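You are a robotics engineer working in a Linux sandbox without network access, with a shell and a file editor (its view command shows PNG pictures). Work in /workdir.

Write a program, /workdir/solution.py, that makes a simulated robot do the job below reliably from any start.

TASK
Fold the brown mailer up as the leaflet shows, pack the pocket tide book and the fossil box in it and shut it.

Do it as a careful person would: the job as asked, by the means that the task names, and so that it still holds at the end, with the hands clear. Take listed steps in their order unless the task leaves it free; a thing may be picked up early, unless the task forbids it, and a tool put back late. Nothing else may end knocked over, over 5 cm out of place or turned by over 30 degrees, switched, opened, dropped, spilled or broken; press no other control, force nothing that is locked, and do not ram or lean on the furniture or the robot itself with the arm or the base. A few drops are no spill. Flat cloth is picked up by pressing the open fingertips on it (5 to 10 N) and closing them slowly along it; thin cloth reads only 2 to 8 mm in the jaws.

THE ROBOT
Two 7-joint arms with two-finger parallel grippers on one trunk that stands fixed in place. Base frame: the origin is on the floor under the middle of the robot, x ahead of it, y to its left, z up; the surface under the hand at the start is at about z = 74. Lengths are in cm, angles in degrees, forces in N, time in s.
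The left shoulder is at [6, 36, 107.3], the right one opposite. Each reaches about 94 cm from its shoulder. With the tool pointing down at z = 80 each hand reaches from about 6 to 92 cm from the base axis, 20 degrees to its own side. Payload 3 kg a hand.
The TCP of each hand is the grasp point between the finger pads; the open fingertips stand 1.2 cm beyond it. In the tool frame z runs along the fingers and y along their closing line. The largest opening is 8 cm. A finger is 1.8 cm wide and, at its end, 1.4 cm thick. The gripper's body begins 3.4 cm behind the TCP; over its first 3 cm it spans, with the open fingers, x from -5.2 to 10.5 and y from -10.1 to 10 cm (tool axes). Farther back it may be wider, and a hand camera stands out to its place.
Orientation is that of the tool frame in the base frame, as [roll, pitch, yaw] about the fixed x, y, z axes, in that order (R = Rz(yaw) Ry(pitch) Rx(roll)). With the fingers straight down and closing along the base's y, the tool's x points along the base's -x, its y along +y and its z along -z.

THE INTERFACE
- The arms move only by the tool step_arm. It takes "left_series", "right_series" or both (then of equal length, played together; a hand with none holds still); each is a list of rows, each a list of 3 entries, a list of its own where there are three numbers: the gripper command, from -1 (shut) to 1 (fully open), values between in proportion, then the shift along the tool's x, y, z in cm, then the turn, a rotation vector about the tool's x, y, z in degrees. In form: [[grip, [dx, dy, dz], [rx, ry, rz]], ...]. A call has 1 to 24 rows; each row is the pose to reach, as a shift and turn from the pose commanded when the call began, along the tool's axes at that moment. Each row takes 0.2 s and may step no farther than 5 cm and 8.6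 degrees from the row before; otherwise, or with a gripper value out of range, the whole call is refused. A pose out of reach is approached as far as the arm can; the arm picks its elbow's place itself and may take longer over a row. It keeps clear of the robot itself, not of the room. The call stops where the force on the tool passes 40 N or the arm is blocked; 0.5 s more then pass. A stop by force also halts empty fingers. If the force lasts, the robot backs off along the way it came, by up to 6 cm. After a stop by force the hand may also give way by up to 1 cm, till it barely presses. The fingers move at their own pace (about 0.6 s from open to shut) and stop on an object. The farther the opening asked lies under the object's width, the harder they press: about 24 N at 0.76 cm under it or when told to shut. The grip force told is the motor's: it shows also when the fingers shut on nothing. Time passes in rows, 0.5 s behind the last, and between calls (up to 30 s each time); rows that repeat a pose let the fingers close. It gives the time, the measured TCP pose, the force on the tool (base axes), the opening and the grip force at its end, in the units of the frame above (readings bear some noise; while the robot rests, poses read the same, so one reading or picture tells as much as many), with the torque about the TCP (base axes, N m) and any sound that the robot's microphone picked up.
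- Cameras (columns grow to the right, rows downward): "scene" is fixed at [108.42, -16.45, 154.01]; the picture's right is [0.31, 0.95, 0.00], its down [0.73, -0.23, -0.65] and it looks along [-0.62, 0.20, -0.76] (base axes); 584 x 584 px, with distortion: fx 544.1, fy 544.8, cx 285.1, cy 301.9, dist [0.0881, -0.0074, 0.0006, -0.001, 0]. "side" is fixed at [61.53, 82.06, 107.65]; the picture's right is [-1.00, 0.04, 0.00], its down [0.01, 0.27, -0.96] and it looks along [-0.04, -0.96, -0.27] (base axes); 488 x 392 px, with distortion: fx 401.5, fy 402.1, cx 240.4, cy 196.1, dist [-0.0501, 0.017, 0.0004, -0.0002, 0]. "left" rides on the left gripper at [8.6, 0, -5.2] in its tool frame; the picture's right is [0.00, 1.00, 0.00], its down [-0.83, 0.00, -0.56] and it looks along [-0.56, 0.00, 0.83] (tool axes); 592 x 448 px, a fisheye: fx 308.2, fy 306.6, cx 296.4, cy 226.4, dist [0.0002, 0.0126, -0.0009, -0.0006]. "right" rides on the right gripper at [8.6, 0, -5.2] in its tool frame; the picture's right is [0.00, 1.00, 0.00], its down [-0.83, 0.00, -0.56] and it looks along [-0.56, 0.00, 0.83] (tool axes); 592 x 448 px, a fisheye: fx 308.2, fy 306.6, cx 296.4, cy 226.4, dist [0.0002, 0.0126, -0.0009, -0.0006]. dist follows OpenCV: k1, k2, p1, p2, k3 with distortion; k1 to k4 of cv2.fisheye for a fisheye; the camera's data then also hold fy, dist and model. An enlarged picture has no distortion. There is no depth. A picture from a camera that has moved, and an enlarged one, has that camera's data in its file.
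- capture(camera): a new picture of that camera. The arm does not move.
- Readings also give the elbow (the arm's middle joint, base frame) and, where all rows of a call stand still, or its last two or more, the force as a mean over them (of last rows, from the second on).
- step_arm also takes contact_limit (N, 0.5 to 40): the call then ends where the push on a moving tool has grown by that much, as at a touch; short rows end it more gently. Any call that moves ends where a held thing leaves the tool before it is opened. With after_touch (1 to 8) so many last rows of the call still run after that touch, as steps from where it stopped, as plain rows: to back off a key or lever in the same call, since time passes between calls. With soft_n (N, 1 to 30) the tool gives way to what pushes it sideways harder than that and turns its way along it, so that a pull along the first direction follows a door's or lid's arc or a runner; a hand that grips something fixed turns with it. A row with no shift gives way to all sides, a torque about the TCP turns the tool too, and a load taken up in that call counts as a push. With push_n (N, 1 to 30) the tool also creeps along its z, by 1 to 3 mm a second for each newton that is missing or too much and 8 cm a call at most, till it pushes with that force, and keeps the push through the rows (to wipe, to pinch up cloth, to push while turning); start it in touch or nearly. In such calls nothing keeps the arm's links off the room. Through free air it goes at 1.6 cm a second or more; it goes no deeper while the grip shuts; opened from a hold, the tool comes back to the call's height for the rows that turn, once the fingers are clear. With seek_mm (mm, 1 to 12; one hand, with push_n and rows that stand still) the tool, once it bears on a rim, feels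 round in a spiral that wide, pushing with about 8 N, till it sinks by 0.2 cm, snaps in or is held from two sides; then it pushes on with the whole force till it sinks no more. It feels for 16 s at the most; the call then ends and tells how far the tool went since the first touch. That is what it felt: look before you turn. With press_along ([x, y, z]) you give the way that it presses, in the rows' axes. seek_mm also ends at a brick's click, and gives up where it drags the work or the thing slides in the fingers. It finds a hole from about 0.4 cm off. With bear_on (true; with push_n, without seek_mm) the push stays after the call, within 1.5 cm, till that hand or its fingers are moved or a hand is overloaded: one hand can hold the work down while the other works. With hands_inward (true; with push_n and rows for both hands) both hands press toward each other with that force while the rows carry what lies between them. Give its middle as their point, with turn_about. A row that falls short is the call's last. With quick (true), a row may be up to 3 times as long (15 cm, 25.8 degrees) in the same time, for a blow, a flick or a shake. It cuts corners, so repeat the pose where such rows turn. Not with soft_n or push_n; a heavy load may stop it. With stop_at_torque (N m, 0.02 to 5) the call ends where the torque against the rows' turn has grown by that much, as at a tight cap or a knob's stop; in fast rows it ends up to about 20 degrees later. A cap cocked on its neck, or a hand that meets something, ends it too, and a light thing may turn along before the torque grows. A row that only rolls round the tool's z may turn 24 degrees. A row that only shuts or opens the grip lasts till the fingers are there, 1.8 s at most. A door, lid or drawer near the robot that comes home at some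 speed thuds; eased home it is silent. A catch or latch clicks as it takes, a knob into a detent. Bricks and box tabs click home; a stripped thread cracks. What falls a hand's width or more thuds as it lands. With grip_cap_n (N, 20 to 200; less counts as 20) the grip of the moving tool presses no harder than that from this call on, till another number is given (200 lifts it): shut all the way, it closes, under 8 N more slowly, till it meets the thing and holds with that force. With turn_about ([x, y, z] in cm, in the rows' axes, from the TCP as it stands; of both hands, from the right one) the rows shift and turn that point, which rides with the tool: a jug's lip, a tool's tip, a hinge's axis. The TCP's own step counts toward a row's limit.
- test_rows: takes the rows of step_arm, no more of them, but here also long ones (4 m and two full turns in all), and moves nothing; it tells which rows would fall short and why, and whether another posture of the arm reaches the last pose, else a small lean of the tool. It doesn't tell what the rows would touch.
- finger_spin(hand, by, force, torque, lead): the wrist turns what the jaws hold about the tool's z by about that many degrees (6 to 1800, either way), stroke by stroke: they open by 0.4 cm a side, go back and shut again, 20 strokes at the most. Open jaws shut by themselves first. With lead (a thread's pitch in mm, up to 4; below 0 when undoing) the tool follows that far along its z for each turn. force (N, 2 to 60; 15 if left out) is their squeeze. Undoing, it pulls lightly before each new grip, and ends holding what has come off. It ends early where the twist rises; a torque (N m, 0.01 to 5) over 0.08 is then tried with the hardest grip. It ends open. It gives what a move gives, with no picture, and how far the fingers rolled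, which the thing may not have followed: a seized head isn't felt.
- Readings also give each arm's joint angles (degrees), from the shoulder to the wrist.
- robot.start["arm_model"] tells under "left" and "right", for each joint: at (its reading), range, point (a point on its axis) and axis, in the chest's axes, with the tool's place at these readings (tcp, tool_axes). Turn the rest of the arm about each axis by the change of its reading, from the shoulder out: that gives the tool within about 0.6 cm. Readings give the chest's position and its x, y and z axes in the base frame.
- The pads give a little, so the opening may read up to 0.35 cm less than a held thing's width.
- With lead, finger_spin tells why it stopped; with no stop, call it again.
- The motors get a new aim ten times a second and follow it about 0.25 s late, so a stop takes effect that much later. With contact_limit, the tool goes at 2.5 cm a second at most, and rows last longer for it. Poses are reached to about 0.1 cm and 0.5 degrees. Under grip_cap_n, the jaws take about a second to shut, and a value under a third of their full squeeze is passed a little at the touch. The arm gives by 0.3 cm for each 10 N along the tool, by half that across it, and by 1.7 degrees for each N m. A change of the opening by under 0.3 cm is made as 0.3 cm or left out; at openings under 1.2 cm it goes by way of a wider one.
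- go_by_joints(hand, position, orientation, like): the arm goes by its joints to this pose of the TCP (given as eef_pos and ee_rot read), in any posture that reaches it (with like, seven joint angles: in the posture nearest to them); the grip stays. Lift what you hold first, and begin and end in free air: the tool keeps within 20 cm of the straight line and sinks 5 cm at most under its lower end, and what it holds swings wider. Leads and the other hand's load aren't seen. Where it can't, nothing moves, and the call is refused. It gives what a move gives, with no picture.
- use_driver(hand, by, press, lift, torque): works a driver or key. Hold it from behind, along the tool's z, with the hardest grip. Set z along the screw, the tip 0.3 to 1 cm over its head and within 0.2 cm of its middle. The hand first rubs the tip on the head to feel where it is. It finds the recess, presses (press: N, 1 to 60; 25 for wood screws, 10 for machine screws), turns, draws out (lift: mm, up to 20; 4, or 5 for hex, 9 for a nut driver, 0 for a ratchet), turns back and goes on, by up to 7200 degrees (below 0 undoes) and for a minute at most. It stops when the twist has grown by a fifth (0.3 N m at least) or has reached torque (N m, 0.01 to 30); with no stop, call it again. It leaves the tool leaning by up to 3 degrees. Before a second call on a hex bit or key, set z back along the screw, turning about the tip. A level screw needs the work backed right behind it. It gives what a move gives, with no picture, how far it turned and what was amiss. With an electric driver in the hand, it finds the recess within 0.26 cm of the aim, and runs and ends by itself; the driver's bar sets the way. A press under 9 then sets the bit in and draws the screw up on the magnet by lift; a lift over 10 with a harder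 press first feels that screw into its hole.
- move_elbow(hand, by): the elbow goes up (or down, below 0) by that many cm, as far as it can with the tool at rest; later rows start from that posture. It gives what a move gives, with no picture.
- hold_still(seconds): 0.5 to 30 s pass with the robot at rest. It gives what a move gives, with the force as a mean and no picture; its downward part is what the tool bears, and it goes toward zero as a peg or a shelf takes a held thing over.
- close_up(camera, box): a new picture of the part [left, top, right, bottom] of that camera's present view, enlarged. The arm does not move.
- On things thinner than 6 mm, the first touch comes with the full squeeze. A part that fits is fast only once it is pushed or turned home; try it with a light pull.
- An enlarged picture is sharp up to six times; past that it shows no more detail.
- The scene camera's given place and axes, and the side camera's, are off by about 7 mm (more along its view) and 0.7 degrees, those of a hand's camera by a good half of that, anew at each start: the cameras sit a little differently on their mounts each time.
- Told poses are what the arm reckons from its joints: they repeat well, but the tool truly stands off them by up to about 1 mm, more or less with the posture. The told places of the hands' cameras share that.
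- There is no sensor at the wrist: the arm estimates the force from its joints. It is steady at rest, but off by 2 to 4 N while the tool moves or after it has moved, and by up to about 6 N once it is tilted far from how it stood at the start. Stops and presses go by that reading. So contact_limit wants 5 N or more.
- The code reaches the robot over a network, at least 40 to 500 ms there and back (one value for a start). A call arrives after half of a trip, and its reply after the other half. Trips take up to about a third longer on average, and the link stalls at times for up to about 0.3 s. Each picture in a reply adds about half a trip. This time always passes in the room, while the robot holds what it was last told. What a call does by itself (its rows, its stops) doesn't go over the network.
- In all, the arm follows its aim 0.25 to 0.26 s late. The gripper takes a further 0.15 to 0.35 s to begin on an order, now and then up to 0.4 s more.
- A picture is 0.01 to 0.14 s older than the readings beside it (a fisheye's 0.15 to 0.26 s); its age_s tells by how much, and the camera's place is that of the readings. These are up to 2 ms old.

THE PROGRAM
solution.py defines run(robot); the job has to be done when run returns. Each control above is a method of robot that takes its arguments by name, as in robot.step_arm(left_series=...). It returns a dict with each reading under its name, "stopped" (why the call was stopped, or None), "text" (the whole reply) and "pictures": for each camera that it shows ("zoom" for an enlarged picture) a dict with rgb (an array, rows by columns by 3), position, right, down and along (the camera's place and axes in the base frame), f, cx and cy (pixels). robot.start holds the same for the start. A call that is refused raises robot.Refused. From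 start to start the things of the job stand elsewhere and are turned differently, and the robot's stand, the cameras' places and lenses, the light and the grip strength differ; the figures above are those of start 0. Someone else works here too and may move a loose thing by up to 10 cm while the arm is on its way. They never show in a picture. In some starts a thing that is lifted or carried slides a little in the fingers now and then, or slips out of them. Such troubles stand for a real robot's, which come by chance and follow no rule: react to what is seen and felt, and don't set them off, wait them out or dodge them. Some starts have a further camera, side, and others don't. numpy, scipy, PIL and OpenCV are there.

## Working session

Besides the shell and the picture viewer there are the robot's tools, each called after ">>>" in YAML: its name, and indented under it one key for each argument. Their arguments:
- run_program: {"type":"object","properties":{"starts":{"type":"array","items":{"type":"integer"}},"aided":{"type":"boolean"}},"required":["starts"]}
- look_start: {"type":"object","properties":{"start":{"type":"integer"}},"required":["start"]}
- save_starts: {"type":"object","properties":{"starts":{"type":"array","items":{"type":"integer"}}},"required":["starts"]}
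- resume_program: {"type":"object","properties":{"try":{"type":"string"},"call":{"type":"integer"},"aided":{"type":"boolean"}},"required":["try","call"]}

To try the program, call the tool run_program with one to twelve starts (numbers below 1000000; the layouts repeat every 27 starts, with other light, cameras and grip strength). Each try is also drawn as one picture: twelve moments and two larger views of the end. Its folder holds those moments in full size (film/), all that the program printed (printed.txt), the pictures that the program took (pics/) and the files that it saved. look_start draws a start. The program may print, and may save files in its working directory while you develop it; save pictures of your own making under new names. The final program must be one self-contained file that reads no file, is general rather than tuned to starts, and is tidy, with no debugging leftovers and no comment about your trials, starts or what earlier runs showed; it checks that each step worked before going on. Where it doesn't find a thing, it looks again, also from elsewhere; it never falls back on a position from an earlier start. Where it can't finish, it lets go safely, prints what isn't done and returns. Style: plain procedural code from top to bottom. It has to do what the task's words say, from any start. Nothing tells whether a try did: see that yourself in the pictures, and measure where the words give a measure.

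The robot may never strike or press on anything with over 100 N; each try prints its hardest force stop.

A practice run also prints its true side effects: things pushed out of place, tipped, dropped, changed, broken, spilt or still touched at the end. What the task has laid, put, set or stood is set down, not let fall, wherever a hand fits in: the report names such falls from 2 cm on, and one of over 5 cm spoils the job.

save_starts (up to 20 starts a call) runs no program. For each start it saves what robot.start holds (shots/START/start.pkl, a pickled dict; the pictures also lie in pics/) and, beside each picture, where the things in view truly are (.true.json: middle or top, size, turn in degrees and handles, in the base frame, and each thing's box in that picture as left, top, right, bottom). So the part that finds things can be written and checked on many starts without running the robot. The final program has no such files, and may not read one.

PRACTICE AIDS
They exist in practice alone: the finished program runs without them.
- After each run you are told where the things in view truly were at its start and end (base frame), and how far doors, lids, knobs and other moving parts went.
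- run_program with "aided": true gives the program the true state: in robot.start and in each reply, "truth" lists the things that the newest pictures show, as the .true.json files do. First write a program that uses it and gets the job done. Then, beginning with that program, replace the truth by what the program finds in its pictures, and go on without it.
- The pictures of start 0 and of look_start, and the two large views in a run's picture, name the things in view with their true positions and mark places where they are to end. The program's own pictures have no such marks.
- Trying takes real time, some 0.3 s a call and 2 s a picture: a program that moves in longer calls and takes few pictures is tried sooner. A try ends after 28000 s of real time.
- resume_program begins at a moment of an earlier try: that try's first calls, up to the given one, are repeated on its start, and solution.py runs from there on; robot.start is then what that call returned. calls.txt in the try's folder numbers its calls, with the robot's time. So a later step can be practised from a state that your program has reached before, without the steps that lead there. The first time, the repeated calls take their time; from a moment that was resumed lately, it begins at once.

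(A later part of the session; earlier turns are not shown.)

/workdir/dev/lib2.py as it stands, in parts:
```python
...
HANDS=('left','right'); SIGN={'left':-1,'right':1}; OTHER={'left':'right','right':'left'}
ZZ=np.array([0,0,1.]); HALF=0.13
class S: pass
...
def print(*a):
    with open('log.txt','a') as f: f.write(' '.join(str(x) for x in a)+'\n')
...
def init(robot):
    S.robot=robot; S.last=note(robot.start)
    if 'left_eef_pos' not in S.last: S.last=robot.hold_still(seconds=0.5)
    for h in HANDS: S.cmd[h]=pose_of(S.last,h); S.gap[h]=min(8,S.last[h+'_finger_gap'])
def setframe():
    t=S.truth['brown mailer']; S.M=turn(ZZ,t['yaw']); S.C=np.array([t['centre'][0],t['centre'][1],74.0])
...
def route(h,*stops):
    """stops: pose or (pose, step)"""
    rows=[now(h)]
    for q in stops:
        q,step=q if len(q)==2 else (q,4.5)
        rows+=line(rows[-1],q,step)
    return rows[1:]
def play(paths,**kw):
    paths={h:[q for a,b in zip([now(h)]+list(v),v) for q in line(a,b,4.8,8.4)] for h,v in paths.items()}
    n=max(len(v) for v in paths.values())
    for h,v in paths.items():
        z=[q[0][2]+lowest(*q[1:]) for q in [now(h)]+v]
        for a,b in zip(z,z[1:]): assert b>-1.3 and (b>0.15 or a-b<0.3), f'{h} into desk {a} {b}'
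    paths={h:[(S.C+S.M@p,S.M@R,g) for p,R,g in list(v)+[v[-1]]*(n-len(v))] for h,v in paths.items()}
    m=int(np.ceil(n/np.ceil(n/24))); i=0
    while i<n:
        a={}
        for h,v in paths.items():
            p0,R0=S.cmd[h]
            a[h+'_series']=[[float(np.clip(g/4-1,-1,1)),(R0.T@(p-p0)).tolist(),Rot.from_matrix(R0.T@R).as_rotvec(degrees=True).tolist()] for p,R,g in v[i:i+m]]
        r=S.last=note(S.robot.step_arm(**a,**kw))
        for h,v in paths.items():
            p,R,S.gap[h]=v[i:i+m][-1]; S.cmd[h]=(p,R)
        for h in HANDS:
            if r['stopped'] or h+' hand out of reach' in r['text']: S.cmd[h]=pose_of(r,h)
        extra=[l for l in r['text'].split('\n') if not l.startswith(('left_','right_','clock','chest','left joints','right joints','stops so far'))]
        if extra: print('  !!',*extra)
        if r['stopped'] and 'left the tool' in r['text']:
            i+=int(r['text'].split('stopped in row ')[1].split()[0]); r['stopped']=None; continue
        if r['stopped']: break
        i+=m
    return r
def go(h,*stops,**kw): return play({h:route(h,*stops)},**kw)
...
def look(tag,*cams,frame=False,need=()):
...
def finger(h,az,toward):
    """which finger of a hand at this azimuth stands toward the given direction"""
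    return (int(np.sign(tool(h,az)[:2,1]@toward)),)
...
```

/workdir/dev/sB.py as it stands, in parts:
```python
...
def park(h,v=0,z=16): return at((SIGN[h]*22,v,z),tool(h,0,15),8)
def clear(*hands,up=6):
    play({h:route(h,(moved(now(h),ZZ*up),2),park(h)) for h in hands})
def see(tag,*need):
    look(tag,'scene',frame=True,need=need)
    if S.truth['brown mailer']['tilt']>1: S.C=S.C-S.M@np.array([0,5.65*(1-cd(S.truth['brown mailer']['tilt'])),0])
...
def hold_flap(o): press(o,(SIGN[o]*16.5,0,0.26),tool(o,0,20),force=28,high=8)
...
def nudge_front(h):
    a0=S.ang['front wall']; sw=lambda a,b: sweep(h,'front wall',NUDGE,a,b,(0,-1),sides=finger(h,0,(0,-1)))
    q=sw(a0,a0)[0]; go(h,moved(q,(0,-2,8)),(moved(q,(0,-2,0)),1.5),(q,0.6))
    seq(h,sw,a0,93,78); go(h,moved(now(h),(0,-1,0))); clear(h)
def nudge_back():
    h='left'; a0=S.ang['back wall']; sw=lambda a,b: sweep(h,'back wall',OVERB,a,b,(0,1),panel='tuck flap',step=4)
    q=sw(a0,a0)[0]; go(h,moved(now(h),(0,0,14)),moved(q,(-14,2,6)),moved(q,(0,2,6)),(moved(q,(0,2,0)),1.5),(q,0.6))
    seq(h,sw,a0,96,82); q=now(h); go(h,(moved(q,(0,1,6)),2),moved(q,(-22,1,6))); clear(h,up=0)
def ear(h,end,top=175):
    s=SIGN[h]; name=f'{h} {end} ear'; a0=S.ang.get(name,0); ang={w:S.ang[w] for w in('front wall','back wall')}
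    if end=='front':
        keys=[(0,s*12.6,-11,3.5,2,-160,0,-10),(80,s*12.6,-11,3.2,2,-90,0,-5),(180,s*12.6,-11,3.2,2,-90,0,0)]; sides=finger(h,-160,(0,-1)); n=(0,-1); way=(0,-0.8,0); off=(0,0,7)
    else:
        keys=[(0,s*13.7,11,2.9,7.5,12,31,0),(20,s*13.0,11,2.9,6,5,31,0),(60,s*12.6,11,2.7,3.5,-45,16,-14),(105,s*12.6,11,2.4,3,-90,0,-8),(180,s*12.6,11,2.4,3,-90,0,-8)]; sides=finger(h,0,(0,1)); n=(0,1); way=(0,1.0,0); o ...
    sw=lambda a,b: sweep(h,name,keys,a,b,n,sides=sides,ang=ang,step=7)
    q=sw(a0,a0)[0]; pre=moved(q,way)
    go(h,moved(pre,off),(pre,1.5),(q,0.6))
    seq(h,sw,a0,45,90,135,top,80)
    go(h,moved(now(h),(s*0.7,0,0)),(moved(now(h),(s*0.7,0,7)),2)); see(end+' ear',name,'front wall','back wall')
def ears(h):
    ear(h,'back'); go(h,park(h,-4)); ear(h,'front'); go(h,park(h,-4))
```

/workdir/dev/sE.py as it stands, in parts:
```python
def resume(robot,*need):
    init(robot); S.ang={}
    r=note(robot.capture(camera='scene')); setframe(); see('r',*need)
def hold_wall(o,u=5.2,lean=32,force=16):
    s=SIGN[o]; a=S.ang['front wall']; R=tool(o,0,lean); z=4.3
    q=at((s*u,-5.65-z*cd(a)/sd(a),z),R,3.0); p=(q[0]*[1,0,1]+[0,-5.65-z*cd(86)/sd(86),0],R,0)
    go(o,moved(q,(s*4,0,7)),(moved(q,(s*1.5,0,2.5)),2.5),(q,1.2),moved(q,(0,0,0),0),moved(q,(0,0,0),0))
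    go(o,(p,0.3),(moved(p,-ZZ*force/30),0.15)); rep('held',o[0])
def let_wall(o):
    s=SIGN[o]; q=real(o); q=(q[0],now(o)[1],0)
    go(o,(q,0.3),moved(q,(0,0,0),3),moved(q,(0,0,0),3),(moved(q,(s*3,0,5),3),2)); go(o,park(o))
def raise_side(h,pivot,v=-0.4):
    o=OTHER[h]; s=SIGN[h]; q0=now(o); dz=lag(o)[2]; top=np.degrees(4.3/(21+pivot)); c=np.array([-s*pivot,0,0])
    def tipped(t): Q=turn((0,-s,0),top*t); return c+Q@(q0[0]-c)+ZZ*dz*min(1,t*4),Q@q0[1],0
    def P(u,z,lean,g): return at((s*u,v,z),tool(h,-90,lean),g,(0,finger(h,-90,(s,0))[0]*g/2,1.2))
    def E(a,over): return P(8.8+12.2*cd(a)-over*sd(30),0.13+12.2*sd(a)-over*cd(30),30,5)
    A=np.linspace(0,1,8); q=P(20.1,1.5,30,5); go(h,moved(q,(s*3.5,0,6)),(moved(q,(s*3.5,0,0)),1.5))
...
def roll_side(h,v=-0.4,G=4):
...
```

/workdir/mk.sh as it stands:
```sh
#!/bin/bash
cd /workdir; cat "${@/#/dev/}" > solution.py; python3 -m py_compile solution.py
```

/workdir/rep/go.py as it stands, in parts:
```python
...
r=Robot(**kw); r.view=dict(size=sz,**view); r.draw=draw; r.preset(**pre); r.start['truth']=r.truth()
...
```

```bash
cd /workdir && cat rep/sim.py rep/go.py mont.py; cat runs/049_start0/calls.txt | cut -c1-150 | sed -n 60,200p
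```

```text
"""Rough local stand-in: floating hands + hinged blank, same call interface."""
import numpy as np, mujoco, copy
from scipy.spatial.transform import Rotation as Rot, Slerp
from PIL import Image
import arms
T=0.13
def mesh(name,pts): return f'<mesh name="{name}" vertex="{" ".join(f"{x/100:.5f}" for p in pts for x in p)}"/>'
def slab(poly): return [(x,y,z) for x,y in poly for z in (-T,T)]
def rect(a,b,c,d): return [(a,c),(b,c),(b,d),(a,d)]
PAN={} # name: parent, hinge point, axis, polys
PAN['floor']=(None,(0,0),None,[rect(-7.75,7.75,-5.55,5.55)]+[rect(s*7.75,s*8.67,a,b) for s in(-1,1) for a,b in((-5.55,-4.05),(-1.75,1.75),(4.05,5.55))]+[rect(s*8.35,s*8.67,-5.55,5.55) for s in (-1,1)])
PAN['front wall']=('floor',(0,-5.65),(-1,0,0),[rect(-8.4,-1.05,-11.35,-5.65),rect(1.05,8.4,-11.35,-5.65),rect(-1.05,1.05,-10.3,-5.65)])
PAN['back wall']=('floor',(0,5.65),(1,0,0),[rect(-8.4,8.4,5.65,11.5)])
PAN['lid']=('back wall',(0,11.5),(1,0,0),[rect(-7.6,7.6,11.5,22.35)])
PAN['tuck flap']=('lid',(0,22.35),(1,0,0),[[(s*x,y) for s in(-1,1) for x,y in((7.1,22.35),(7.1,25.35),(6.82,26.4),(6.05,27.17),(5,27.45))]])
for n,s in(('left',-1),('right',1)):
    ax=(0,-s,0)
    PAN[n+' outer wall']=('floor',(s*8.8,0),ax,[rect(s*8.8,s*14.65,-5.72,5.72)])
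    PAN[n+' wall top']=(n+' outer wall',(s*14.65,0),ax,[rect(s*14.65,s*15.35,-5.3,5.3)])
    PAN[n+' inner wall']=(n+' wall top',(s*15.35,0),ax,[[(s*15.35,-5.3),(s*21,-5),(s*21,5),(s*15.35,5.3)]]+[rect(s*20,s*21.22,t*2.1,t*3.7) for t in(-1,1)])
    for m,t in(('front',-1),('back',1)):
        PAN[f'{n} {m} ear']=(m+' wall',(s*8.4,0),ax,[[(s*x,t*y) for x,y in((8.4,5.85),(13.5,5.85),(13.5,9.6),(11.1,11),(8.4,11))]])
    PAN[n+' lid wing']=('lid',(s*7.55,0),ax,[[(s*x,y) for x,y in[(7.55,11.7),(8.3,11.75),(9.2,12.2),(10.1,12.9),(10.9,13.7),(11.7,14.8),(12.58,16.2),(12.58,19.8),(7.6,21.55)]]])
LEN={'front wall':16.8,'back wall':16.8,'lid':15.2,'tuck flap':14.2,'outer wall':11.3,'wall top':10.6,'inner wall':10.6,'ear':5.15,'wing':9.85}
def length(n): return [v for k,v in LEN.items() if n.endswith(k)][0]
def build(x,y,yaw,mu_card=0.45,mu_side=0.6,lo=-5,items=()):
    A=[];  k=[0]
    def body(n):
        par,c,ax,polys=PAN[n]; pc=PAN[par][1] if par else None
        if par: s=f'<body name="{n}" pos="{(c[0]-pc[0])/100} {(c[1]-pc[1])/100} 0"><joint name="{n}" axis="{ax[0]} {ax[1]} {ax[2]}" range="{lo} {130 if n.endswith(("top","inner wall")) else 180}" damping="0.002" armature="2e-5" stiffness="1" frictionloss="{length(n)*0.002}" solreffriction="0.002 1" solimpfriction="0.9999 0.9999 0.001"/>'
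        else: s=f'<body name="floor" pos="{x/100} {y/100} {(74+T)/100}" euler="0 0 {yaw}"><freejoint name="floor"/>'
        for p in polys:
            k[0]+=1; A.append(mesh(f'm{k[0]}',slab([(a-c[0],b-c[1]) for a,b in p])))
            sh=0.85+0.15*((len(n)*7)%5)/4
            s+=f'<geom type="mesh" mesh="m{k[0]}" density="180" friction="{mu_card}" rgba="{.75*sh} {.55*sh} {.3*sh} 1"/>'
        return s+''.join(body(m) for m in PAN if PAN[m][0]==n)+'</body>'
    W=body('floor'); ACT=''; EQ=''
    for s,nm in((1,'p'),(-1,'n')):
        A.append(mesh('f'+nm,[(a*0.9,s*b,1.2) for a in(-1,1) for b in(0.02,1.4)]+[(a*1.05,s*b,z) for a in(-1,1) for b in(0.02,2.6) for z in(-2.1,-3.4)]))
    A.append(mesh('body',[(a*1.5,b*10.1,-3.4) for a in(-1,1) for b in(-1,1)]+[(a*3.1,b*10.2,z) for a in(-1,1) for b in(-1,1) for z in(-6,-10.3)]))
    for h in('left','right'):
        C='contype="2" conaffinity="1"' if h=='left' else 'contype="4" conaffinity="3"'
        W+=f'<body name="t_{h}" mocap="true"><site name="t_{h}"/></body><body name="{h}" gravcomp="1"><joint name="{h}" type="free"/><site name="{h}"/><inertial pos="0 0 0" mass="1.5" diaginertia=".01 .01 .01"/>'
        col='.85 .85 .9 1' if h=='left' else '.9 .85 .85 1'
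        W+=f'<geom name="{h}_body" type="mesh" mesh="body" {C} rgba="{col}" friction="0.4"/><geom name="{h}_block" type="box" pos="-.041 0 -.0655" size=".011 .018 .0195" {C} rgba="{col}" friction="0.4"/><geom name="{h}_cam" type="box" pos=".087 0 -.054" euler="0 -34 0" size=".0135 .0135 .0135" {C} rgba=".2 .2 .25 1" friction="0.4"/><geom name="{h}_arm_cam" type="box" pos=".058 0 -.075" euler="0 -35 0" size=".035 .008 .005" {C} rgba=".2 .2 .25 1" friction="0.4"/>'
        W+=f'<geom name="{h}_wrist" type="cylinder" pos="0 0 -.18" size=".05 .078" {C} rgba="{col}" friction="0.4"/>'
        for s,nm in((1,'p'),(-1,'n')):
            W+=f'<body name="{h}{nm}" gravcomp="1"><joint name="{h}{nm}" type="slide" axis="0 {s} 0" range="0 .04" armature="0.3" damping="60"/><inertial pos="0 0 0" mass=".05" diaginertia="1e-5 1e-5 1e-5"/><geom name="{h}_f{nm}" type="mesh" mesh="f{nm}" {C} friction="{mu_side}" rgba=".5 .6 .7 1"/><geom name="{h}_pad{nm}" type="box" pos="0 {s*.001} .003" size=".0088 .001 .009" {C} friction="1.0" rgba=".1 .1 .1 1"/><geom name="{h}_tip{nm}" type="box" pos="0 {s*.007} .0111" size=".008 .006 .001" {C} friction="0.7" rgba=".1 .1 .1 1"/></body>'
            ACT+=f'<position name="{h}{nm}" joint="{h}{nm}" kp="6300" forcerange="-24 24"/>'
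        W+='</body>'
        EQ+=f'<joint joint1="{h}p" joint2="{h}n" solref="0.003 1" solimp=".99 .999 .001"/>'
        for i in range(6):
            g=[0]*6; g[i]=1
            ACT+=f'<position site="{h}" refsite="t_{h}" gear="{" ".join(map(str,g))}" kp="{2800 if i<3 else 34}" kv="{120 if i<3 else 1.0}"/>'
    for nm,p,sz,yw in items:
        W+=f'<body name="{nm}" pos="{p[0]/100} {p[1]/100} {p[2]/100}" euler="0 0 {yw}"><freejoint/><geom type="box" size="{sz[0]/200} {sz[1]/200} {sz[2]/200}" mass="0.05" friction="0.5" rgba=".1 .5 .5 1"/></body>'
    return f'''<mujoco><option timestep="0.001" integrator="implicitfast" cone="elliptic" impratio="10"/>
    <default><geom solref="0.003 1" solimp="0.99 0.999 0.001"/><joint solreflimit="0.003 1"/></default><asset>{"".join(A)}</asset>
    <worldbody><geom name="desk" type="plane" pos="0 0 0.74" size="2 2 .1" friction="0.45" contype="1" conaffinity="7" rgba=".2 .4 .3 1"/>{W}</worldbody><equality>{EQ}</equality><actuator>{ACT}</actuator></mujoco>'''
DOWN=np.diag([-1.,1,-1])
class Refused(Exception): pass
class Robot:
    Refused=Refused
    def __init__(s,x=49.6,y=3.9,yaw=-98,ratio=0.52,My=1.2,**kw):
        s.m=mujoco.MjModel.from_xml_string(build(x,y,yaw,**kw)); s.d=mujoco.MjData(s.m); m,d=s.m,s.d
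        s.names=[n for n in PAN if n!='floor']; s.j=np.array([m.joint(n).id for n in s.names]); s.q=m.jnt_qposadr[s.j]
        s.My=np.array([length(n) for n in s.names])*My/100; s.ratio=ratio
        s.rest=np.zeros(len(s.j)); s.width=np.full(len(s.j),14.); s.latched=set()
        s.cmd={'left':(np.array([56.57,20.75,98.88]),DOWN),'right':(np.array([57.79,-16.18,103.24]),DOWN)}; s.g={'left':1.,'right':1.}; s.gap={'left':8.,'right':8.}
        for h in s.cmd: s.place(h,*s.cmd[h])
        s.arm={h:arms.Arm(h) for h in s.cmd}; s.bad={}; s.peak=0; s.crease(); mujoco.mj_forward(m,d); s.start=s.reply(None); s.start['truth']=s.truth(); s.frames=[]; s.film=0; s.tf=0
    def place(s,h,p,R):
        m,d=s.m,s.d; a=m.joint(h).qposadr[0]; d.qpos[a:a+3]=p/100; d.qpos[a+3:a+7]=np.roll(Rot.from_matrix(R).as_quat(),1); s.cmd[h]=(p,R); s.aim(h,p,Rot.from_matrix(R).as_quat())
        for n in'pn': d.qpos[m.joint(h+n).qposadr[0]]=s.gap[h]/200; d.ctrl[m.actuator(h+n).id]=s.gap[h]/200
    def aim(s,h,p,q):
        i=s.m.body('t_'+h).mocapid[0]; s.d.mocap_pos[i]=p/100; s.d.mocap_quat[i]=(q[3],q[0],q[1],q[2])
    def crease(s):
        th=np.degrees(s.d.qpos[s.q]); e=th-s.rest; over=np.abs(e)-s.width; k=over>0
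        s.rest[k]+=(np.sign(e)*over*s.ratio)[k]; s.width[k]+=(over*(1-s.ratio))[k]
        s.m.qpos_spring[s.q]=np.radians(s.rest); s.m.jnt_stiffness[s.j]=s.My*np.interp(s.width,[14,16,30],[1.1,1.15,0.9])/np.radians(s.width)
        for n in('left','right'):
            i=[s.names.index(n+x) for x in(' outer wall',' wall top',' inner wall')]
            A=np.radians(np.cumsum(th[i])); tab=(8.8+np.cos(A)@[5.85,.7,5.9],.13+np.sin(A)@[5.85,.7,5.9])
            if n not in s.latched and abs(tab[0]-8.05)<0.25 and tab[1]<0.25 and A[2]>4: s.latched.add(n); s.sound=n+' click'
            if n in s.latched: s.m.qpos_spring[s.q[i]]=np.pi/2; s.m.jnt_stiffness[s.j[i]]=5
    def preset(s,**a):
        for n,v in a.items():
            i=s.names.index(n.replace('_',' ')); s.d.qpos[s.q[i]]=np.radians(v); P=(v+6)/0.6-14; s.rest[i]=s.ratio*P; s.width[i]=14+P*(1-s.ratio)
        s.crease(); mujoco.mj_forward(s.m,s.d)
    def pose(s,h):
        b=s.d.body(h); return b.xpos*100,b.xmat.reshape(3,3).copy()
    def force(s,h): return 28*(s.pose(h)[0]-s.d.body('t_'+h).xpos*100)
    def tick(s,n=10):
        for h in s.cmd:
            want=(s.g[h]+1)*4 if s.g[h]>-0.999 else -0.8
            s.gap[h]+=np.clip(want-s.gap[h],-0.013*n,0.013*n)
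            for k in'pn': s.d.ctrl[s.m.actuator(h+k).id]=s.gap[h]/200
        mujoco.mj_step(s.m,s.d,n); s.crease()
        if s.film and s.d.time>=s.tf: s.tf=s.d.time+s.film; s.frames.append(s.d.qpos.copy())
    def watch(s):
        f=np.zeros(6)
        for i in range(s.d.ncon):
            c=s.d.contact[i]; a,b=[s.m.geom(g).name or s.m.body(s.m.geom_bodyid[g]).name for g in c.geom]
            if any(x.endswith(('_body','_block','_cam','_wrist')) for x in(a,b)) or (a.startswith('left_') and b.startswith('right_')):
                mujoco.mj_contactForce(s.m,s.d,i,f); s.bad[a+'~'+b]=max(s.bad.get(a+'~'+b,0),f[0])
    def near(s):
        m,d=s.m,s.d; nm=lambda g: m.geom(g).name or m.body(m.geom_bodyid[g]).name
        if not hasattr(s,'pairs'):
            H=[g for g in range(m.ngeom) if nm(g).endswith(('_body','_block','_cam','_wrist'))]; C=[g for g in range(m.ngeom) if m.geom_contype[g]==1]
            s.pairs=np.array([(a,b) for a in H for b in C]+[(a,b) for a in H for b in H if nm(a)[0]=='l' and nm(b)[0]=='r'])
        P=s.pairs; k=(np.linalg.norm(d.geom_xpos[P[:,0]]-d.geom_xpos[P[:,1]],axis=1)<m.geom_rbound[P].sum(1)+0.01)|(P[:,1]==0)
        for a,b in P[k]:
            x=mujoco.mj_geomDistance(m,d,a,b,0.02,None)*100; key='near '+nm(a)+'~'+nm(b)
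            if 0<x<0.6: s.bad[key]=min(s.bad.get(key,9),x)
    def step_arm(s,left_series=None,right_series=None,contact_limit=None,**kw):
        ser={h:v for h,v in(('left',left_series),('right',right_series)) if v}; n=len(next(iter(ser.values()))); assert n<=24
        tr={}; s.sound=None
        for h,v in ser.items():
            p,R=s.cmd[h]; P=np.array([p]+[p+R@np.array(r[1]) for r in v]); Q=Rot.from_matrix([R]+[R@Rot.from_rotvec(r[2],degrees=True).as_matrix() for r in v])
            if np.linalg.norm(np.diff(P,axis=0),axis=1).max()>5.001 or np.degrees((Q[:-1].inv()*Q[1:]).magnitude()).max()>8.61: raise Refused('row too long')
            t=np.clip(np.arange(1,n*20+51)/20,0,n); ts=np.convolve(np.r_[np.zeros(24),t],np.ones(25)/25,'valid').clip(0,n)
            tr[h]=(np.stack([np.interp(ts,np.arange(n+1),P[:,k]) for k in range(3)],1),Slerp(np.arange(n+1),Q)(ts).as_quat(),[r[0] for r in v])
        clear=99; err={}
        for i in range(n):
            for h,(P,Q,g) in tr.items():
                k=i*20+31 if i<n-1 else -1; e=s.arm[h].ik(P[k],Rot.from_quat(Q[k]).as_matrix(),pull=0.03)
                if e[0]>0.2 or e[1]>1: s.bad['reach '+h]=max(e[0],e[1])
            clear=min(clear,arms.gapbetween(s.arm['left'],s.arm['right']))
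        if clear<2: s.bad['arms']=clear
        stop=None; f0={h:s.force(h) for h in ser}
        for i in range(n*20+50):
            if not stop:
                for h,(P,Q,g) in tr.items():
                    s.aim(h,P[i],Q[i]); last=i
                    if i>=25: s.g[h]=g[min(n-1,(i-25)//20)]
            s.tick()
            if i%15==0: s.near()
            if i%5==0:
                s.watch(); F=max(np.linalg.norm(s.force(h)) for h in s.cmd); s.peak=max(s.peak,F)
                if F>60: stop='force'
                if contact_limit and max(np.linalg.norm(s.force(h)-f0[h]) for h in ser)>contact_limit+4: stop='contact'
                if stop and i>last+40: break
        for h,(P,Q,g) in tr.items(): s.cmd[h]=(P[last],Rot.from_quat(Q[last]).as_matrix())
        return s.reply(stop)
    def hold_still(s,seconds):
        for i in range(int(min(seconds,1)*100)): s.tick()
        return s.reply(None)
    def reply(s,stop):
        r={'stopped':stop,'clock':round(s.d.time,2),'pictures':{}}; t=[stop] if stop else []
        if s.bad: t.append('HIT '+', '.join(f'{k} {v:.1f}' for k,v in s.bad.items())); s.bad={}
        if getattr(s,'sound',None): t.append(s.sound)
        r['text']='\n'.join(t) or 'clock'
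        for h in s.cmd:
            p,R=s.pose(h); r[h+'_eef_pos']=p.round(2).tolist(); r[h+'_ee_rot']=Rot.from_matrix(R).as_euler('xyz',degrees=True).tolist(); r[h+'_wrist_force']=s.force(h).tolist()
            r[h+'_finger_gap']=round(sum(s.d.joint(h+k).qpos[0] for k in'pn')*100,2)
        return r
    def truth(s):
        b=s.d.body('floor'); R=b.xmat.reshape(3,3)
        return [dict(name='brown mailer',centre=(b.xpos*100).round(2).tolist(),yaw=round(np.degrees(np.arctan2(R[1,0],R[0,0])),1),tilt=round(np.degrees(np.arccos(min(1,R[2,2])))))]+[dict(name='brown mailer '+n,now=round(np.degrees(s.d.qpos[q]),1)) for n,q in zip(s.names,s.q)]
    def render(s,az=215,el=30,size=400,half=22,centre=(0,2,6),dist=90):
        m,d=s.m,s.d; b=d.body('floor'); R=b.xmat.reshape(3,3); M=Rot.from_euler('z',np.arctan2(R[1,0],R[0,0])).as_matrix(); c=b.xpos+M@np.array(centre)/100
        e=M@np.array([np.cos(np.radians(az))*np.cos(np.radians(el)),np.sin(np.radians(az))*np.cos(np.radians(el)),np.sin(np.radians(el))])
        o=c+e*dist/100; rt=np.cross(-e,[0,0,1]); rt/=np.linalg.norm(rt); dn=np.cross(-e,rt); a=np.linspace(-1,1,size)*half/dist
        from scipy.spatial import ConvexHull
        if not hasattr(s,'hulls'):
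            s.hulls={}
            for g in range(1,m.ngeom):
                z=m.geom_size[g]
                if m.geom_type[g]==7: k=m.geom_dataid[g]; v=m.mesh_vert[m.mesh_vertadr[k]:][:m.mesh_vertnum[k]].astype(float)
                elif m.geom_type[g]==6: v=np.array([[i,j,k] for i in(-1,1) for j in(-1,1) for k in(-1,1)])*z
                else: v=np.array([[z[0]*np.cos(t),z[0]*np.sin(t),k*z[1]] for t in np.arange(12)*np.pi/6 for k in(-1,1)])
                H=ConvexHull(v); s.hulls[g]=(v,H.simplices,H.equations[:,:3])
        f=dist/half*size/2; L=M@np.array([.35,-.5,.79]); Z=np.zeros((size,size)); im=np.zeros((size,size,3))+[.2,.36,.28]; bid=np.zeros((size,size),int)
        for g,(v,tri,N) in s.hulls.items():
            Rg=d.geom_xmat[g].reshape(3,3); P=v@Rg.T+d.geom_xpos[g]-o; w=1/(P@-e); X=P@rt*w*f+size/2; Y=P@dn*w*f+size/2; N=N@Rg.T
            if w.min()<0: continue
            for t,n in zip(tri,N):
                if n@P[t[0]]>=0: continue
                x,y=X[t],Y[t]; x0,x1,y0,y1=max(0,int(x.min())),min(size,int(x.max())+2),max(0,int(y.min())),min(size,int(y.max())+2)
                det=(y[1]-y[2])*(x[0]-x[2])+(x[2]-x[1])*(y[0]-y[2])
                if x0>=x1 or y0>=y1 or abs(det)<1e-6: continue
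                xx=np.arange(x0,x1)[None]-x[2]; yy=np.arange(y0,y1)[:,None]-y[2]
                l0=((y[1]-y[2])*xx+(x[2]-x[1])*yy)/det; l1=((y[2]-y[0])*xx+(x[0]-x[2])*yy)/det; l2=1-l0-l1
                zz=l0*w[t[0]]+l1*w[t[1]]+l2*w[t[2]]; k=(l0>=0)&(l1>=0)&(l2>=0)&(zz>Z[y0:y1,x0:x1])
                Z[y0:y1,x0:x1][k]=zz[k]; im[y0:y1,x0:x1][k]=m.geom_rgba[g,:3]*np.clip(.62+.38*n@L,.25,1); bid[y0:y1,x0:x1][k]=m.geom_bodyid[g]
        im[(bid!=np.roll(bid,1,0))|(bid!=np.roll(bid,1,1))]*=0.4
        return (im*255).astype(np.uint8)
    def capture(s,camera): 
        r=s.reply(None); r['truth']=s.truth(); r['pictures']={camera:{'rgb':s.render(**getattr(s,'view',{})) if getattr(s,'draw',1) else np.zeros((8,8,3),np.uint8)}}; return r
"""python3 rep/go.py [key=value ...] : runs solution.py on the stand-in; pictures go to runs-like dir tmp/rep"""
import sys,os,glob,time,importlib.util,traceback; sys.path.insert(0,'/workdir/rep')
from sim import *
from PIL import ImageDraw
kw={k:eval(v) for k,v in (a.split('=',1) for a in sys.argv[1:])}
view=kw.pop('view',{}); pre=kw.pop('pre',{}); fn=kw.pop('fn','run'); draw=kw.pop('draw',1); sel=kw.pop('sel',None); sz=kw.pop('sz',320)
os.makedirs('/workdir/tmp/rep',exist_ok=True); os.chdir('/workdir/tmp/rep')
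for f in glob.glob('*'): os.remove(f)
r=Robot(**kw); r.view=dict(size=sz,**view); r.draw=draw; r.preset(**pre); r.start['truth']=r.truth()
sp=importlib.util.spec_from_file_location('sol','/workdir/solution.py'); m=importlib.util.module_from_spec(sp); sp.loader.exec_module(m)
t=time.time()
try: getattr(m,fn)(r)
except Exception: traceback.print_exc()
print(open('log.txt').read()); print(f'sim {r.d.time:.0f}s real {time.time()-t:.0f}s peak {r.peak:.0f}N')
fs=sorted(glob.glob('p[0-9]*.png'))
if sel: fs=[fs[i] for i in sel if i<len(fs)]
if fs and draw:
    c=min(len(fs),1600//sz); W=Image.new('RGB',(c*sz,-(-len(fs)//c)*sz))
    for i,f in enumerate(fs):
        im=Image.open(f); ImageDraw.Draw(im).text((3,3),f[:-4],fill=(255,255,0)); W.paste(im,(i%c*sz,i//c*sz))
    W.save('/workdir/tmp/m.png')
import sys,glob,os
from PIL import Image, ImageDraw
d=sorted(glob.glob('/workdir/runs/*'),key=lambda p:int(os.path.basename(p).split('_')[0]))
a=sys.argv[1:]
run=d[-1]
if a and a[0].startswith('r='):
    k=a.pop(0)[2:]; run=[p for p in d if os.path.basename(p).startswith(k)][-1]
sz=400
if a and a[0].startswith('s='): sz=int(a.pop(0)[2:])
fs=sorted(glob.glob(run+'/p[0-9]*.png'))
if a: fs=[f for f in fs if int(os.path.basename(f)[1:].split('_')[0]) in [int(x) for x in a]]
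n=len(fs); c=min(n,max(1,1600//sz)); 
if n==4 and c==3: c=2
r=(n+c-1)//c
W=Image.new('RGB',(c*sz,r*sz))
for i,f in enumerate(fs):
    im=Image.open(f); k=sz/max(im.size); im=im.resize((int(im.width*k),int(im.height*k)),Image.LANCZOS)
    ImageDraw.Draw(im).text((3,3),os.path.basename(f)[:-4],fill=(255,255,0)); W.paste(im,((i%c)*sz,(i//c)*sz))
W.save('/workdir/tmp/m.png')
60 122.7 s step_arm
61 126.3 s step_arm
62 126.6 s capture
63 127.0 s capture
64 127.5 s capture
65 132.2 s step_arm
66 135.8 s step_arm
67 140.9 s step_arm
68 144.9 s step_arm
69 145.2 s capture
70 147.2 s step_arm
71 148.6 s step_arm
72 149.8 s step_arm
73 160.5 s hold_still
74 160.8 s capture
75 164.0 s step_arm
76 166.4 s step_arm
77 169.9 s step_arm
78 170.1 s capture
79 170.7 s close_up
80 171.9 s step_arm
81 175.0 s step_arm
82 178.9 s step_arm
83 179.2 s capture
84 183.1 s step_arm
85 183.4 s capture
86 186.5 s step_arm
87 186.8 s capture
88 189.5 s step_arm
89 189.8 s capture
90 194.2 s step_arm
91 194.5 s capture
92 196.6 s step_arm
93 196.9 s capture
94 197.5 s close_up
95 200.2 s step_arm
96 203.9 s step_arm
97 206.9 s step_arm
98 208.0 s step_arm
99 208.3 s capture
100 210.4 s step_arm
101 210.7 s capture
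102 211.3 s close_up
103 211.7 s close_up
104 216.9 s step_arm
105 219.0 s step_arm
106 219.3 s capture
107 219.9 s close_up
108 220.3 s close_up
109 225.5 s step_arm
110 228.7 s step_arm
111 232.5 s step_arm
112 232.7 s capture
113 236.6 s step_arm
114 236.9 s capture
115 239.8 s step_arm
116 240.1 s capture
117 242.8 s step_arm
118 243.1 s capture
119 247.9 s step_arm
120 248.2 s capture
121 250.5 s step_arm
122 250.8 s capture
123 251.4 s close_up
124 255.0 s step_arm
125 258.6 s step_arm
126 261.6 s step_arm
127 262.7 s step_arm
128 263.0 s capture
129 265.1 s step_arm
130 265.4 s capture
131 266.0 s close_up
132 271.0 s step_arm
133 273.0 s step_arm
134 273.3 s capture
135 273.9 s close_up
136 274.3 s close_up
137 279.6 s step_arm
138 283.6 s step_arm
139 285.0 s step_arm
140 285.3 s capture
141 287.4 s step_arm
142 287.7 s capture
143 289.0 s step_arm
144 291.8 s step_arm
145 295.4 s step_arm
146 299.1 s step_arm
147 301.7 s step_arm
148 302.0 s capture
149 304.3 s step_arm
150 304.6 s capture
151 307.6 s step_arm
152 311.0 s step_arm
153 313.1 s step_arm
154 313.4 s capture
155 314.0 s close_up
156 314.4 s close_up
157 319.9 s step_arm
158 321.7 s step_arm
159 322.0 s capture
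160 327.1 s step_arm
161 329.5 s step_arm
162 329.7 s capture
163 332.1 s step_arm
164 334.5 s step_arm
165 334.8 s capture
166 340.7 s step_arm
167 340.9 s capture
168 344.0 s step_arm
169 344.3 s capture
170 347.8 s step_arm
171 351.0 s step_arm
172 351.3 s capture
173 353.0 s step_arm
174 353.3 s capture
175 354.8 s step_arm
176 355.1 s capture
177 356.6 s step_arm
178 356.9 s capture
179 358.4 s step_arm
180 358.7 s capture
181 360.4 s step_arm
182 360.7 s capture
183 362.2 s step_arm
184 362.5 s capture
185 364.0 s step_arm
186 364.3 s capture
187 366.3 s step_arm
188 366.6 s capture
189 368.6 s step_arm
190 368.9 s capture
191 371.2 s step_arm
192 371.5 s capture
193 374.6 s step_arm
194 374.9 s capture
```

```bash
cd /workdir && cat runs/049_start0/printed.txt | head -40; python3 mont.py r=049 s=530 9 42 43; ls start0/pics; ls runs/049_start0/film
```

```text
000_left.json
000_left.png
000_right.json
000_right.png
000_scene.json
000_scene.png
000_side.json
000_side.png
00_93s.png
01_127s.png
02_161s.png
03_190s.png
04_219s.png
05_248s.png
06_273s.png
07_322s.png
08_353s.png
09_361s.png
10_367s.png
11_375s.png
```

View /workdir/tmp/m.png

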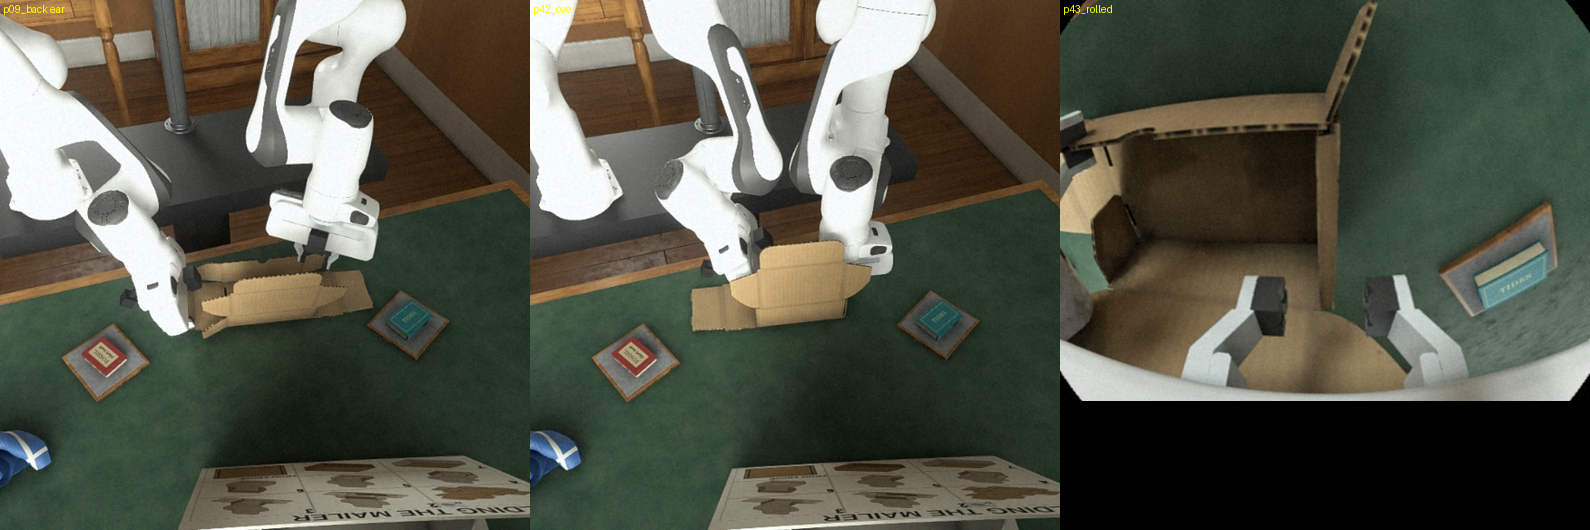

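```bash
cd /workdir && python3 - <<'E'
import re
s=open('dev/sB.py').read()
s=s.replace("keys=[(0,s*12.6,-11,3.5,2,-160,0,-10),(80,s*12.6,-11,3.2,2,-90,0,-5),(180,s*12.6,-11,3.2,2,-90,0,0)]; sides=finger(h,-160,(0,-1)); n=(0,-1); way=(0,-0.8,0); off=(0,0,7)",
"keys=[(-25,s*12.4,-11,3.2,5,-170,0,-10),(0,s*12.4,-11,3.2,4.5,-160,0,-10),(80,s*12.6,-11,3.2,2,-90,0,-5),(180,s*12.6,-11,3.2,2,-90,0,0)]; sides=finger(h,-160,(0,-1)); n=(0,-1); way=(0,-1.3,0); off=(0,0,7)")
open('dev/sB.py','w').write(s)
s=open('dev/lib2.py').read()
s=s.replace("        if extra: print('  !!',*extra)\n","        if extra: print('  !!',*extra)\n        if any(w in r['text'] for w in('click','sound','thud','microphone')): print('  SOUND',[l for l in r['text'].split('\\n') if any(w in l for w in('click','sound','thud','microphone'))],[k for k in r if not k.startswith(('left','right'))])\n")
open('dev/lib2.py','w').write(s)
E
cat > dev/t.py <<'E'
def local(robot):
    init(robot); setframe(); play({h:route(h,park(h)) for h in HANDS}); hold_flap('right'); go('left',park('left',-4)); ear('left','front')
def run(robot):
    resume(robot,'front wall','back wall','left front ear'); S.gap['right']=8; S.ang['back wall']=73
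    go('left',park('left',-4)); ear('left','front'); go('left',park('left',-4))
    clear('right'); see('x','front wall','back wall'); hold_flap('left'); ears('right'); clear('left'); see('D','front wall','back wall')
    hold_flap('right'); see('D','front wall','back wall'); nudge_front('left'); nudge_back(); clear('right'); see('N','front wall','back wall')
    hold_wall('right'); see('a'); raise_side('left',21); roll_side('left')
E
./mk.sh lib2.py sB.py sE.py t.py; python3 rep/go.py lo=-60 "pre=dict(front_wall=88,back_wall=80,left_back_ear=90,left_front_ear=-15,right_front_ear=-15)" "fn='local'" draw=0
```

```text
press t=8 | r lag[-0.01 -0.01  0.98] F[-0. -0. 28.] g8.0
a45 t=18 | l lag[-0.02 -0.05  0.01] F[-0. -1.  0.] g3.11 | r lag[-0.01  0.01  0.98] F[-0.  0. 28.] g8.0
  [0 a45] M[-0.01  0.15  0.13] y-98.5 t0 b=80 f=89 LbE=90 LfE=42 RfE=-15
a90 t=20 | l lag[-0.05 -0.04  0.01] F[-2. -1.  0.] g2.02 | r lag[-0.01  0.01  0.98] F[-0.  0. 28.] g8.0
  [1 a90] M[-0.01  0.2   0.13] y-98.6 t0 b=79 f=90 LbE=90 LfE=89 RfE=-15
a135 t=23 | l lag[-0.06  0.01  0.01] F[-2.  0.  0.] g2.03 | r lag[-0.    0.02  0.98] F[ 0.  0. 28.] g8.0
  [2 a135] M[0.02 0.24 0.15] y-98.8 t0 b=79 f=85 LbE=90 LfE=135 RfE=-15
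a175 t=25 | l lag[-0.03  0.03  0.  ] F[-1.  1.  0.] g2.01 | r lag[0.   0.01 0.98] F[ 0.  0. 28.] g8.0
  [3 a175] M[0.01 0.2  0.13] y-98.7 t0 b=79 f=77 LbE=90 LfE=172 RfE=-15
a80 t=28 | l lag[-0. -0. -0.] F[-0. -0. -0.] g2.0 | r lag[0.   0.01 0.98] F[ 0.  0. 28.] g8.0
  [4 a80] M[0.01 0.19 0.13] y-98.6 t0 b=79 f=77 LbE=90 LfE=99 RfE=-15
  [5 front ear] M[0.01 0.19 0.13] y-98.6 t0 b=79 f=77 LbE=90 LfE=92 RfE=-15 ?

sim 30s real 6s peak 28N
```

```bash
cd /workdir && python3 - <<'E'
s=open('dev/sE.py').read()
s=s.replace("""    init(robot); S.ang={}
""","""    init(robot); S.ang={}
    import glob
    for f in sorted(glob.glob('/workdir/runs/*/state.pkl'))[::-1]:
        with open(f,'rb') as g:
            L=[]
            try:
                while 1: L.append(pickle.load(g))
            except Exception: pass
        L=[x for x in L if x['clock']<=S.last['clock']+0.7 and all(np.linalg.norm(np.array(x['pos'][h])-S.last[h+'_eef_pos'])<0.15 for h in HANDS)]
        if L: x=L[-1]; S.cmd,S.gap,S.ang=x['cmd'],x['gap'],x['ang']; print('state from',f,x['clock']); break
    else:
        for h in HANDS:
            F=np.array(S.last[h+'_wrist_force'])
            if F[2]>8: S.cmd[h]=(S.cmd[h][0]-ZZ*F[2]/26,S.cmd[h][1])
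""")
open('dev/sE.py','w').write(s)
s=open('dev/lib2.py').read()
s=s.replace("        extra=[l for l","        with open('state.pkl','ab') as f: pickle.dump(dict(clock=r['clock'],pos={h:r[h+'_eef_pos'] for h in HANDS},cmd=S.cmd,gap=S.gap,ang=S.ang),f)\n        extra=[l for l")
open('dev/lib2.py','w').write(s)
s=open('dev/sE.py').read()
s=s[:s.index('def local(robot)')]
open('dev/sE.py','w').write(s)
E
cat > dev/t.py <<'E'
def run(robot):
    resume(robot,'front wall','back wall','left front ear'); S.gap['right']=8; S.ang['back wall']=73
    go('left',park('left',-4)); ear('left','front'); go('left',park('left',-4))
    clear('right'); see('x','front wall','back wall'); S.ang['back wall']=73; hold_flap('left'); ears('right'); clear('left'); see('D','front wall','back wall')
    hold_flap('right'); look('D','left'); nudge_front('left'); nudge_back(); clear('right'); see('N','front wall','back wall')
    hold_wall('right'); see('a'); raise_side('left',21); roll_side('left')
    let_wall('right'); go('left',park('left',-4)); see('L'); hold_wall('left'); see('a'); raise_side('right',8.9); roll_side('right')
    let_wall('left'); go('right',park('right',-4)); look('end','left','right','scene')
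E
./mk.sh lib2.py sB.py sE.py t.py
```

```text
Traceback (most recent call last):
  File "<stdin>", line 23, in <module>
ValueError: substring not found
```

>>> resume_program:
  try: "049_start0"
  call: 94
  aided: true

```text
start 0: the program crashed; ended at 445 s after 140 calls; force stops 2, the hardest at 54 N; side effects: mailer front is still touched; picture: runs/050_start0/film.png
truly, at the start (base frame, cm): brown mailer middle [49.6, 3.9, 74.1], turned -98.0 degrees; pocket tide book middle [64.6, 28.4, 75.6], turned 113.0 degrees; brown mailer inside top [50.0, 3.8, 74.3], turned -98.0 degrees; fossil box middle [55.1, -28.9, 75.6], turned -147.0 degrees; brown mailer left inner wall middle [52.2, 22.0, 74.1], turned to 0.0 degrees (shut 90.0, open 0.0); brown mailer left wall top middle [51.7, 18.8, 74.1], turned to 0.0 degrees (shut 90.0, open 0.0); brown mailer left outer wall middle [51.3, 15.5, 74.1], turned to -0.0 degrees (shut 90.0, open 0.0); brown mailer left back ear middle [59.5, 13.5, 74.1], turned to 0.0 degrees (shut 90.0, open 0.0); loan board middle [64.6, 28.4, 74.4], turned 29.0 degrees; brown mailer left front ear middle [42.8, 15.9, 74.1], turned to -0.0 degrees (shut 90.0, open 0.0); brown mailer left lid wing middle [67.9, 11.1, 74.1], turned to 0.0 degrees (shut 90.0, open 0.0); brown mailer right back ear middle [56.4, -8.2, 74.1], turned to 0.0 degrees (shut 90.0, open 0.0); brown mailer back wall middle [58.1, 2.6, 74.1], turned to -0.0 degrees (shut 90.0, open 0.0); brown mailer right lid wing middle [65.1, -8.4, 74.1], turned to 0.0 degrees (shut 90.0, open 0.0); brown mailer right inner wall middle [46.9, -14.3, 74.1], turned to 0.0 degrees (shut 90.0, open 0.0); brown mailer right wall top middle [47.4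, -11.1, 74.1], turned to 0.0 degrees (shut 90.0, open 0.0)
truly, at the end (base frame, cm): brown mailer middle [53.2, 4.7, 74.1], turned -93.0 degrees; pocket tide book middle [64.8, 28.5, 75.6], turned 114.0 degrees; brown mailer inside top [53.6, 4.7, 74.3], turned -93.0 degrees; fossil box middle [55.1, -28.9, 75.6], turned -147.0 degrees; brown mailer left front ear middle [50.3, 13.3, 77.1], turned to 92.1 degrees (shut 90.0, open 0.0); brown mailer left inner wall middle [53.7, 14.7, 80.7], turned to 71.7 degrees (shut 90.0, open 0.0); brown mailer front wall middle [47.4, 5.0, 77.1], turned to 86.9 degrees (shut 90.0, open 0.0); brown mailer left outer wall middle [53.7, 15.4, 76.5], turned to 51.0 degrees (shut 90.0, open 0.0); brown mailer left wall top middle [53.8, 17.3, 79.1], turned to 31.5 degrees (shut 90.0, open 0.0); brown mailer left back ear middle [56.8, 13.2, 77.0], turned to 87.8 degrees (shut 90.0, open 0.0); brown mailer right lid wing middle [58.3, -5.4, 85.6], turned to -0.0 degrees (shut 90.0, open 0.0); brown mailer left lid wing middle [59.2, 14.3, 85.6], turned to 0.3 degrees (shut 90.0, open 0.0); brown mailer lid middle [58.8, 4.5, 85.5], turned to 0.8 degrees (shut 90.0, open 0.0); brown mailer back wall middle [58.9, 4.5, 77.1], turned to 90.2 degrees (shut 90.0, open 0.0); brown mailer right front ear middle [49.6, -3.5, 77.1], turned to 92.7 degrees (shut 90.0, open 0.0); brown mailer right back ear middle [56.0, -3.8, 77.0], turned to 91.4 degrees (shut 90.0, open 0.0)
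truly, parts that move: brown mailer left inner wall turns from 90 (shut) to 0 (open) degrees: 0 at the start, 0 to 122.8 on the way, 71.7 at the end; brown mailer left wall top turns from 90 (shut) to 0 (open) degrees: 0 at the start, -0.4 to 62.1 on the way, 31.5 at the end; brown mailer left outer wall turns from 90 (shut) to 0 (open) degrees: -0 at the start, -1 to 90.6 on the way, 51 at the end; brown mailer left back ear turns from 90 (shut) to 0 (open) degrees: 0 at the start, -44.9 to 162.2 on the way, 87.8 at the end; brown mailer left front ear turns from 90 (shut) to 0 (open) degrees: -0 at the start, -14.9 to 171 on the way, 92.1 at the end; brown mailer left lid wing turns from 90 (shut) to 0 (open) degrees: 0 at the start, 0 to 0.6 on the way, 0.3 at the end; brown mailer right back ear turns from 90 (shut) to 0 (open) degrees: 0 at the start, -44.9 to 169.3 on the way, 91.4 at the end; brown mailer back wall turns from 90 (shut) to 0 (open) degrees: -0 at the start, -0 to 152.2 on the way, 90.2 at the end
Traceback (most recent call last):
  File "solution.py", line 298, in run
    let_wall('right'); go('left',park('left',-4)); see('L'); hold_wall('left'); see('a'); raise_side('right',8.9); roll_side('right')
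                                                                                                                   ~~~~~~~~~^^^^^^^^^
  File "solution.py", line 286, in roll_side
    q=B(a0-3); go(h,moved(q,(s*2.5,0,5)),(moved(q,(s*2.5,0,0)),1.5),(q,0.8))
               ~~^^^^^^^^^^^^^^^^^^^^^^^^^^^^^^^^^^^^^^^^^^^^^^^^^^^^^^^^^^^
  File "solution.py", line 92, in go
    def go(h,*stops,**kw): return play({h:route(h,*stops)},**kw)
                                  ~~~~^^^^^^^^^^^^^^^^^^^^^^^^^^
  File "solution.py", line 70, in play
    for a,b in zip(z,z[1:]): assert b>-1.3 and (b>0.15 or a-b<0.3), f'{h} into desk {a} {b}'
                                    ^^^^^^^^^^^^^^^^^^^^^^^^^^^^^^
AssertionError: right into desk 0.4098419581377821 -0.8401580418622183
```

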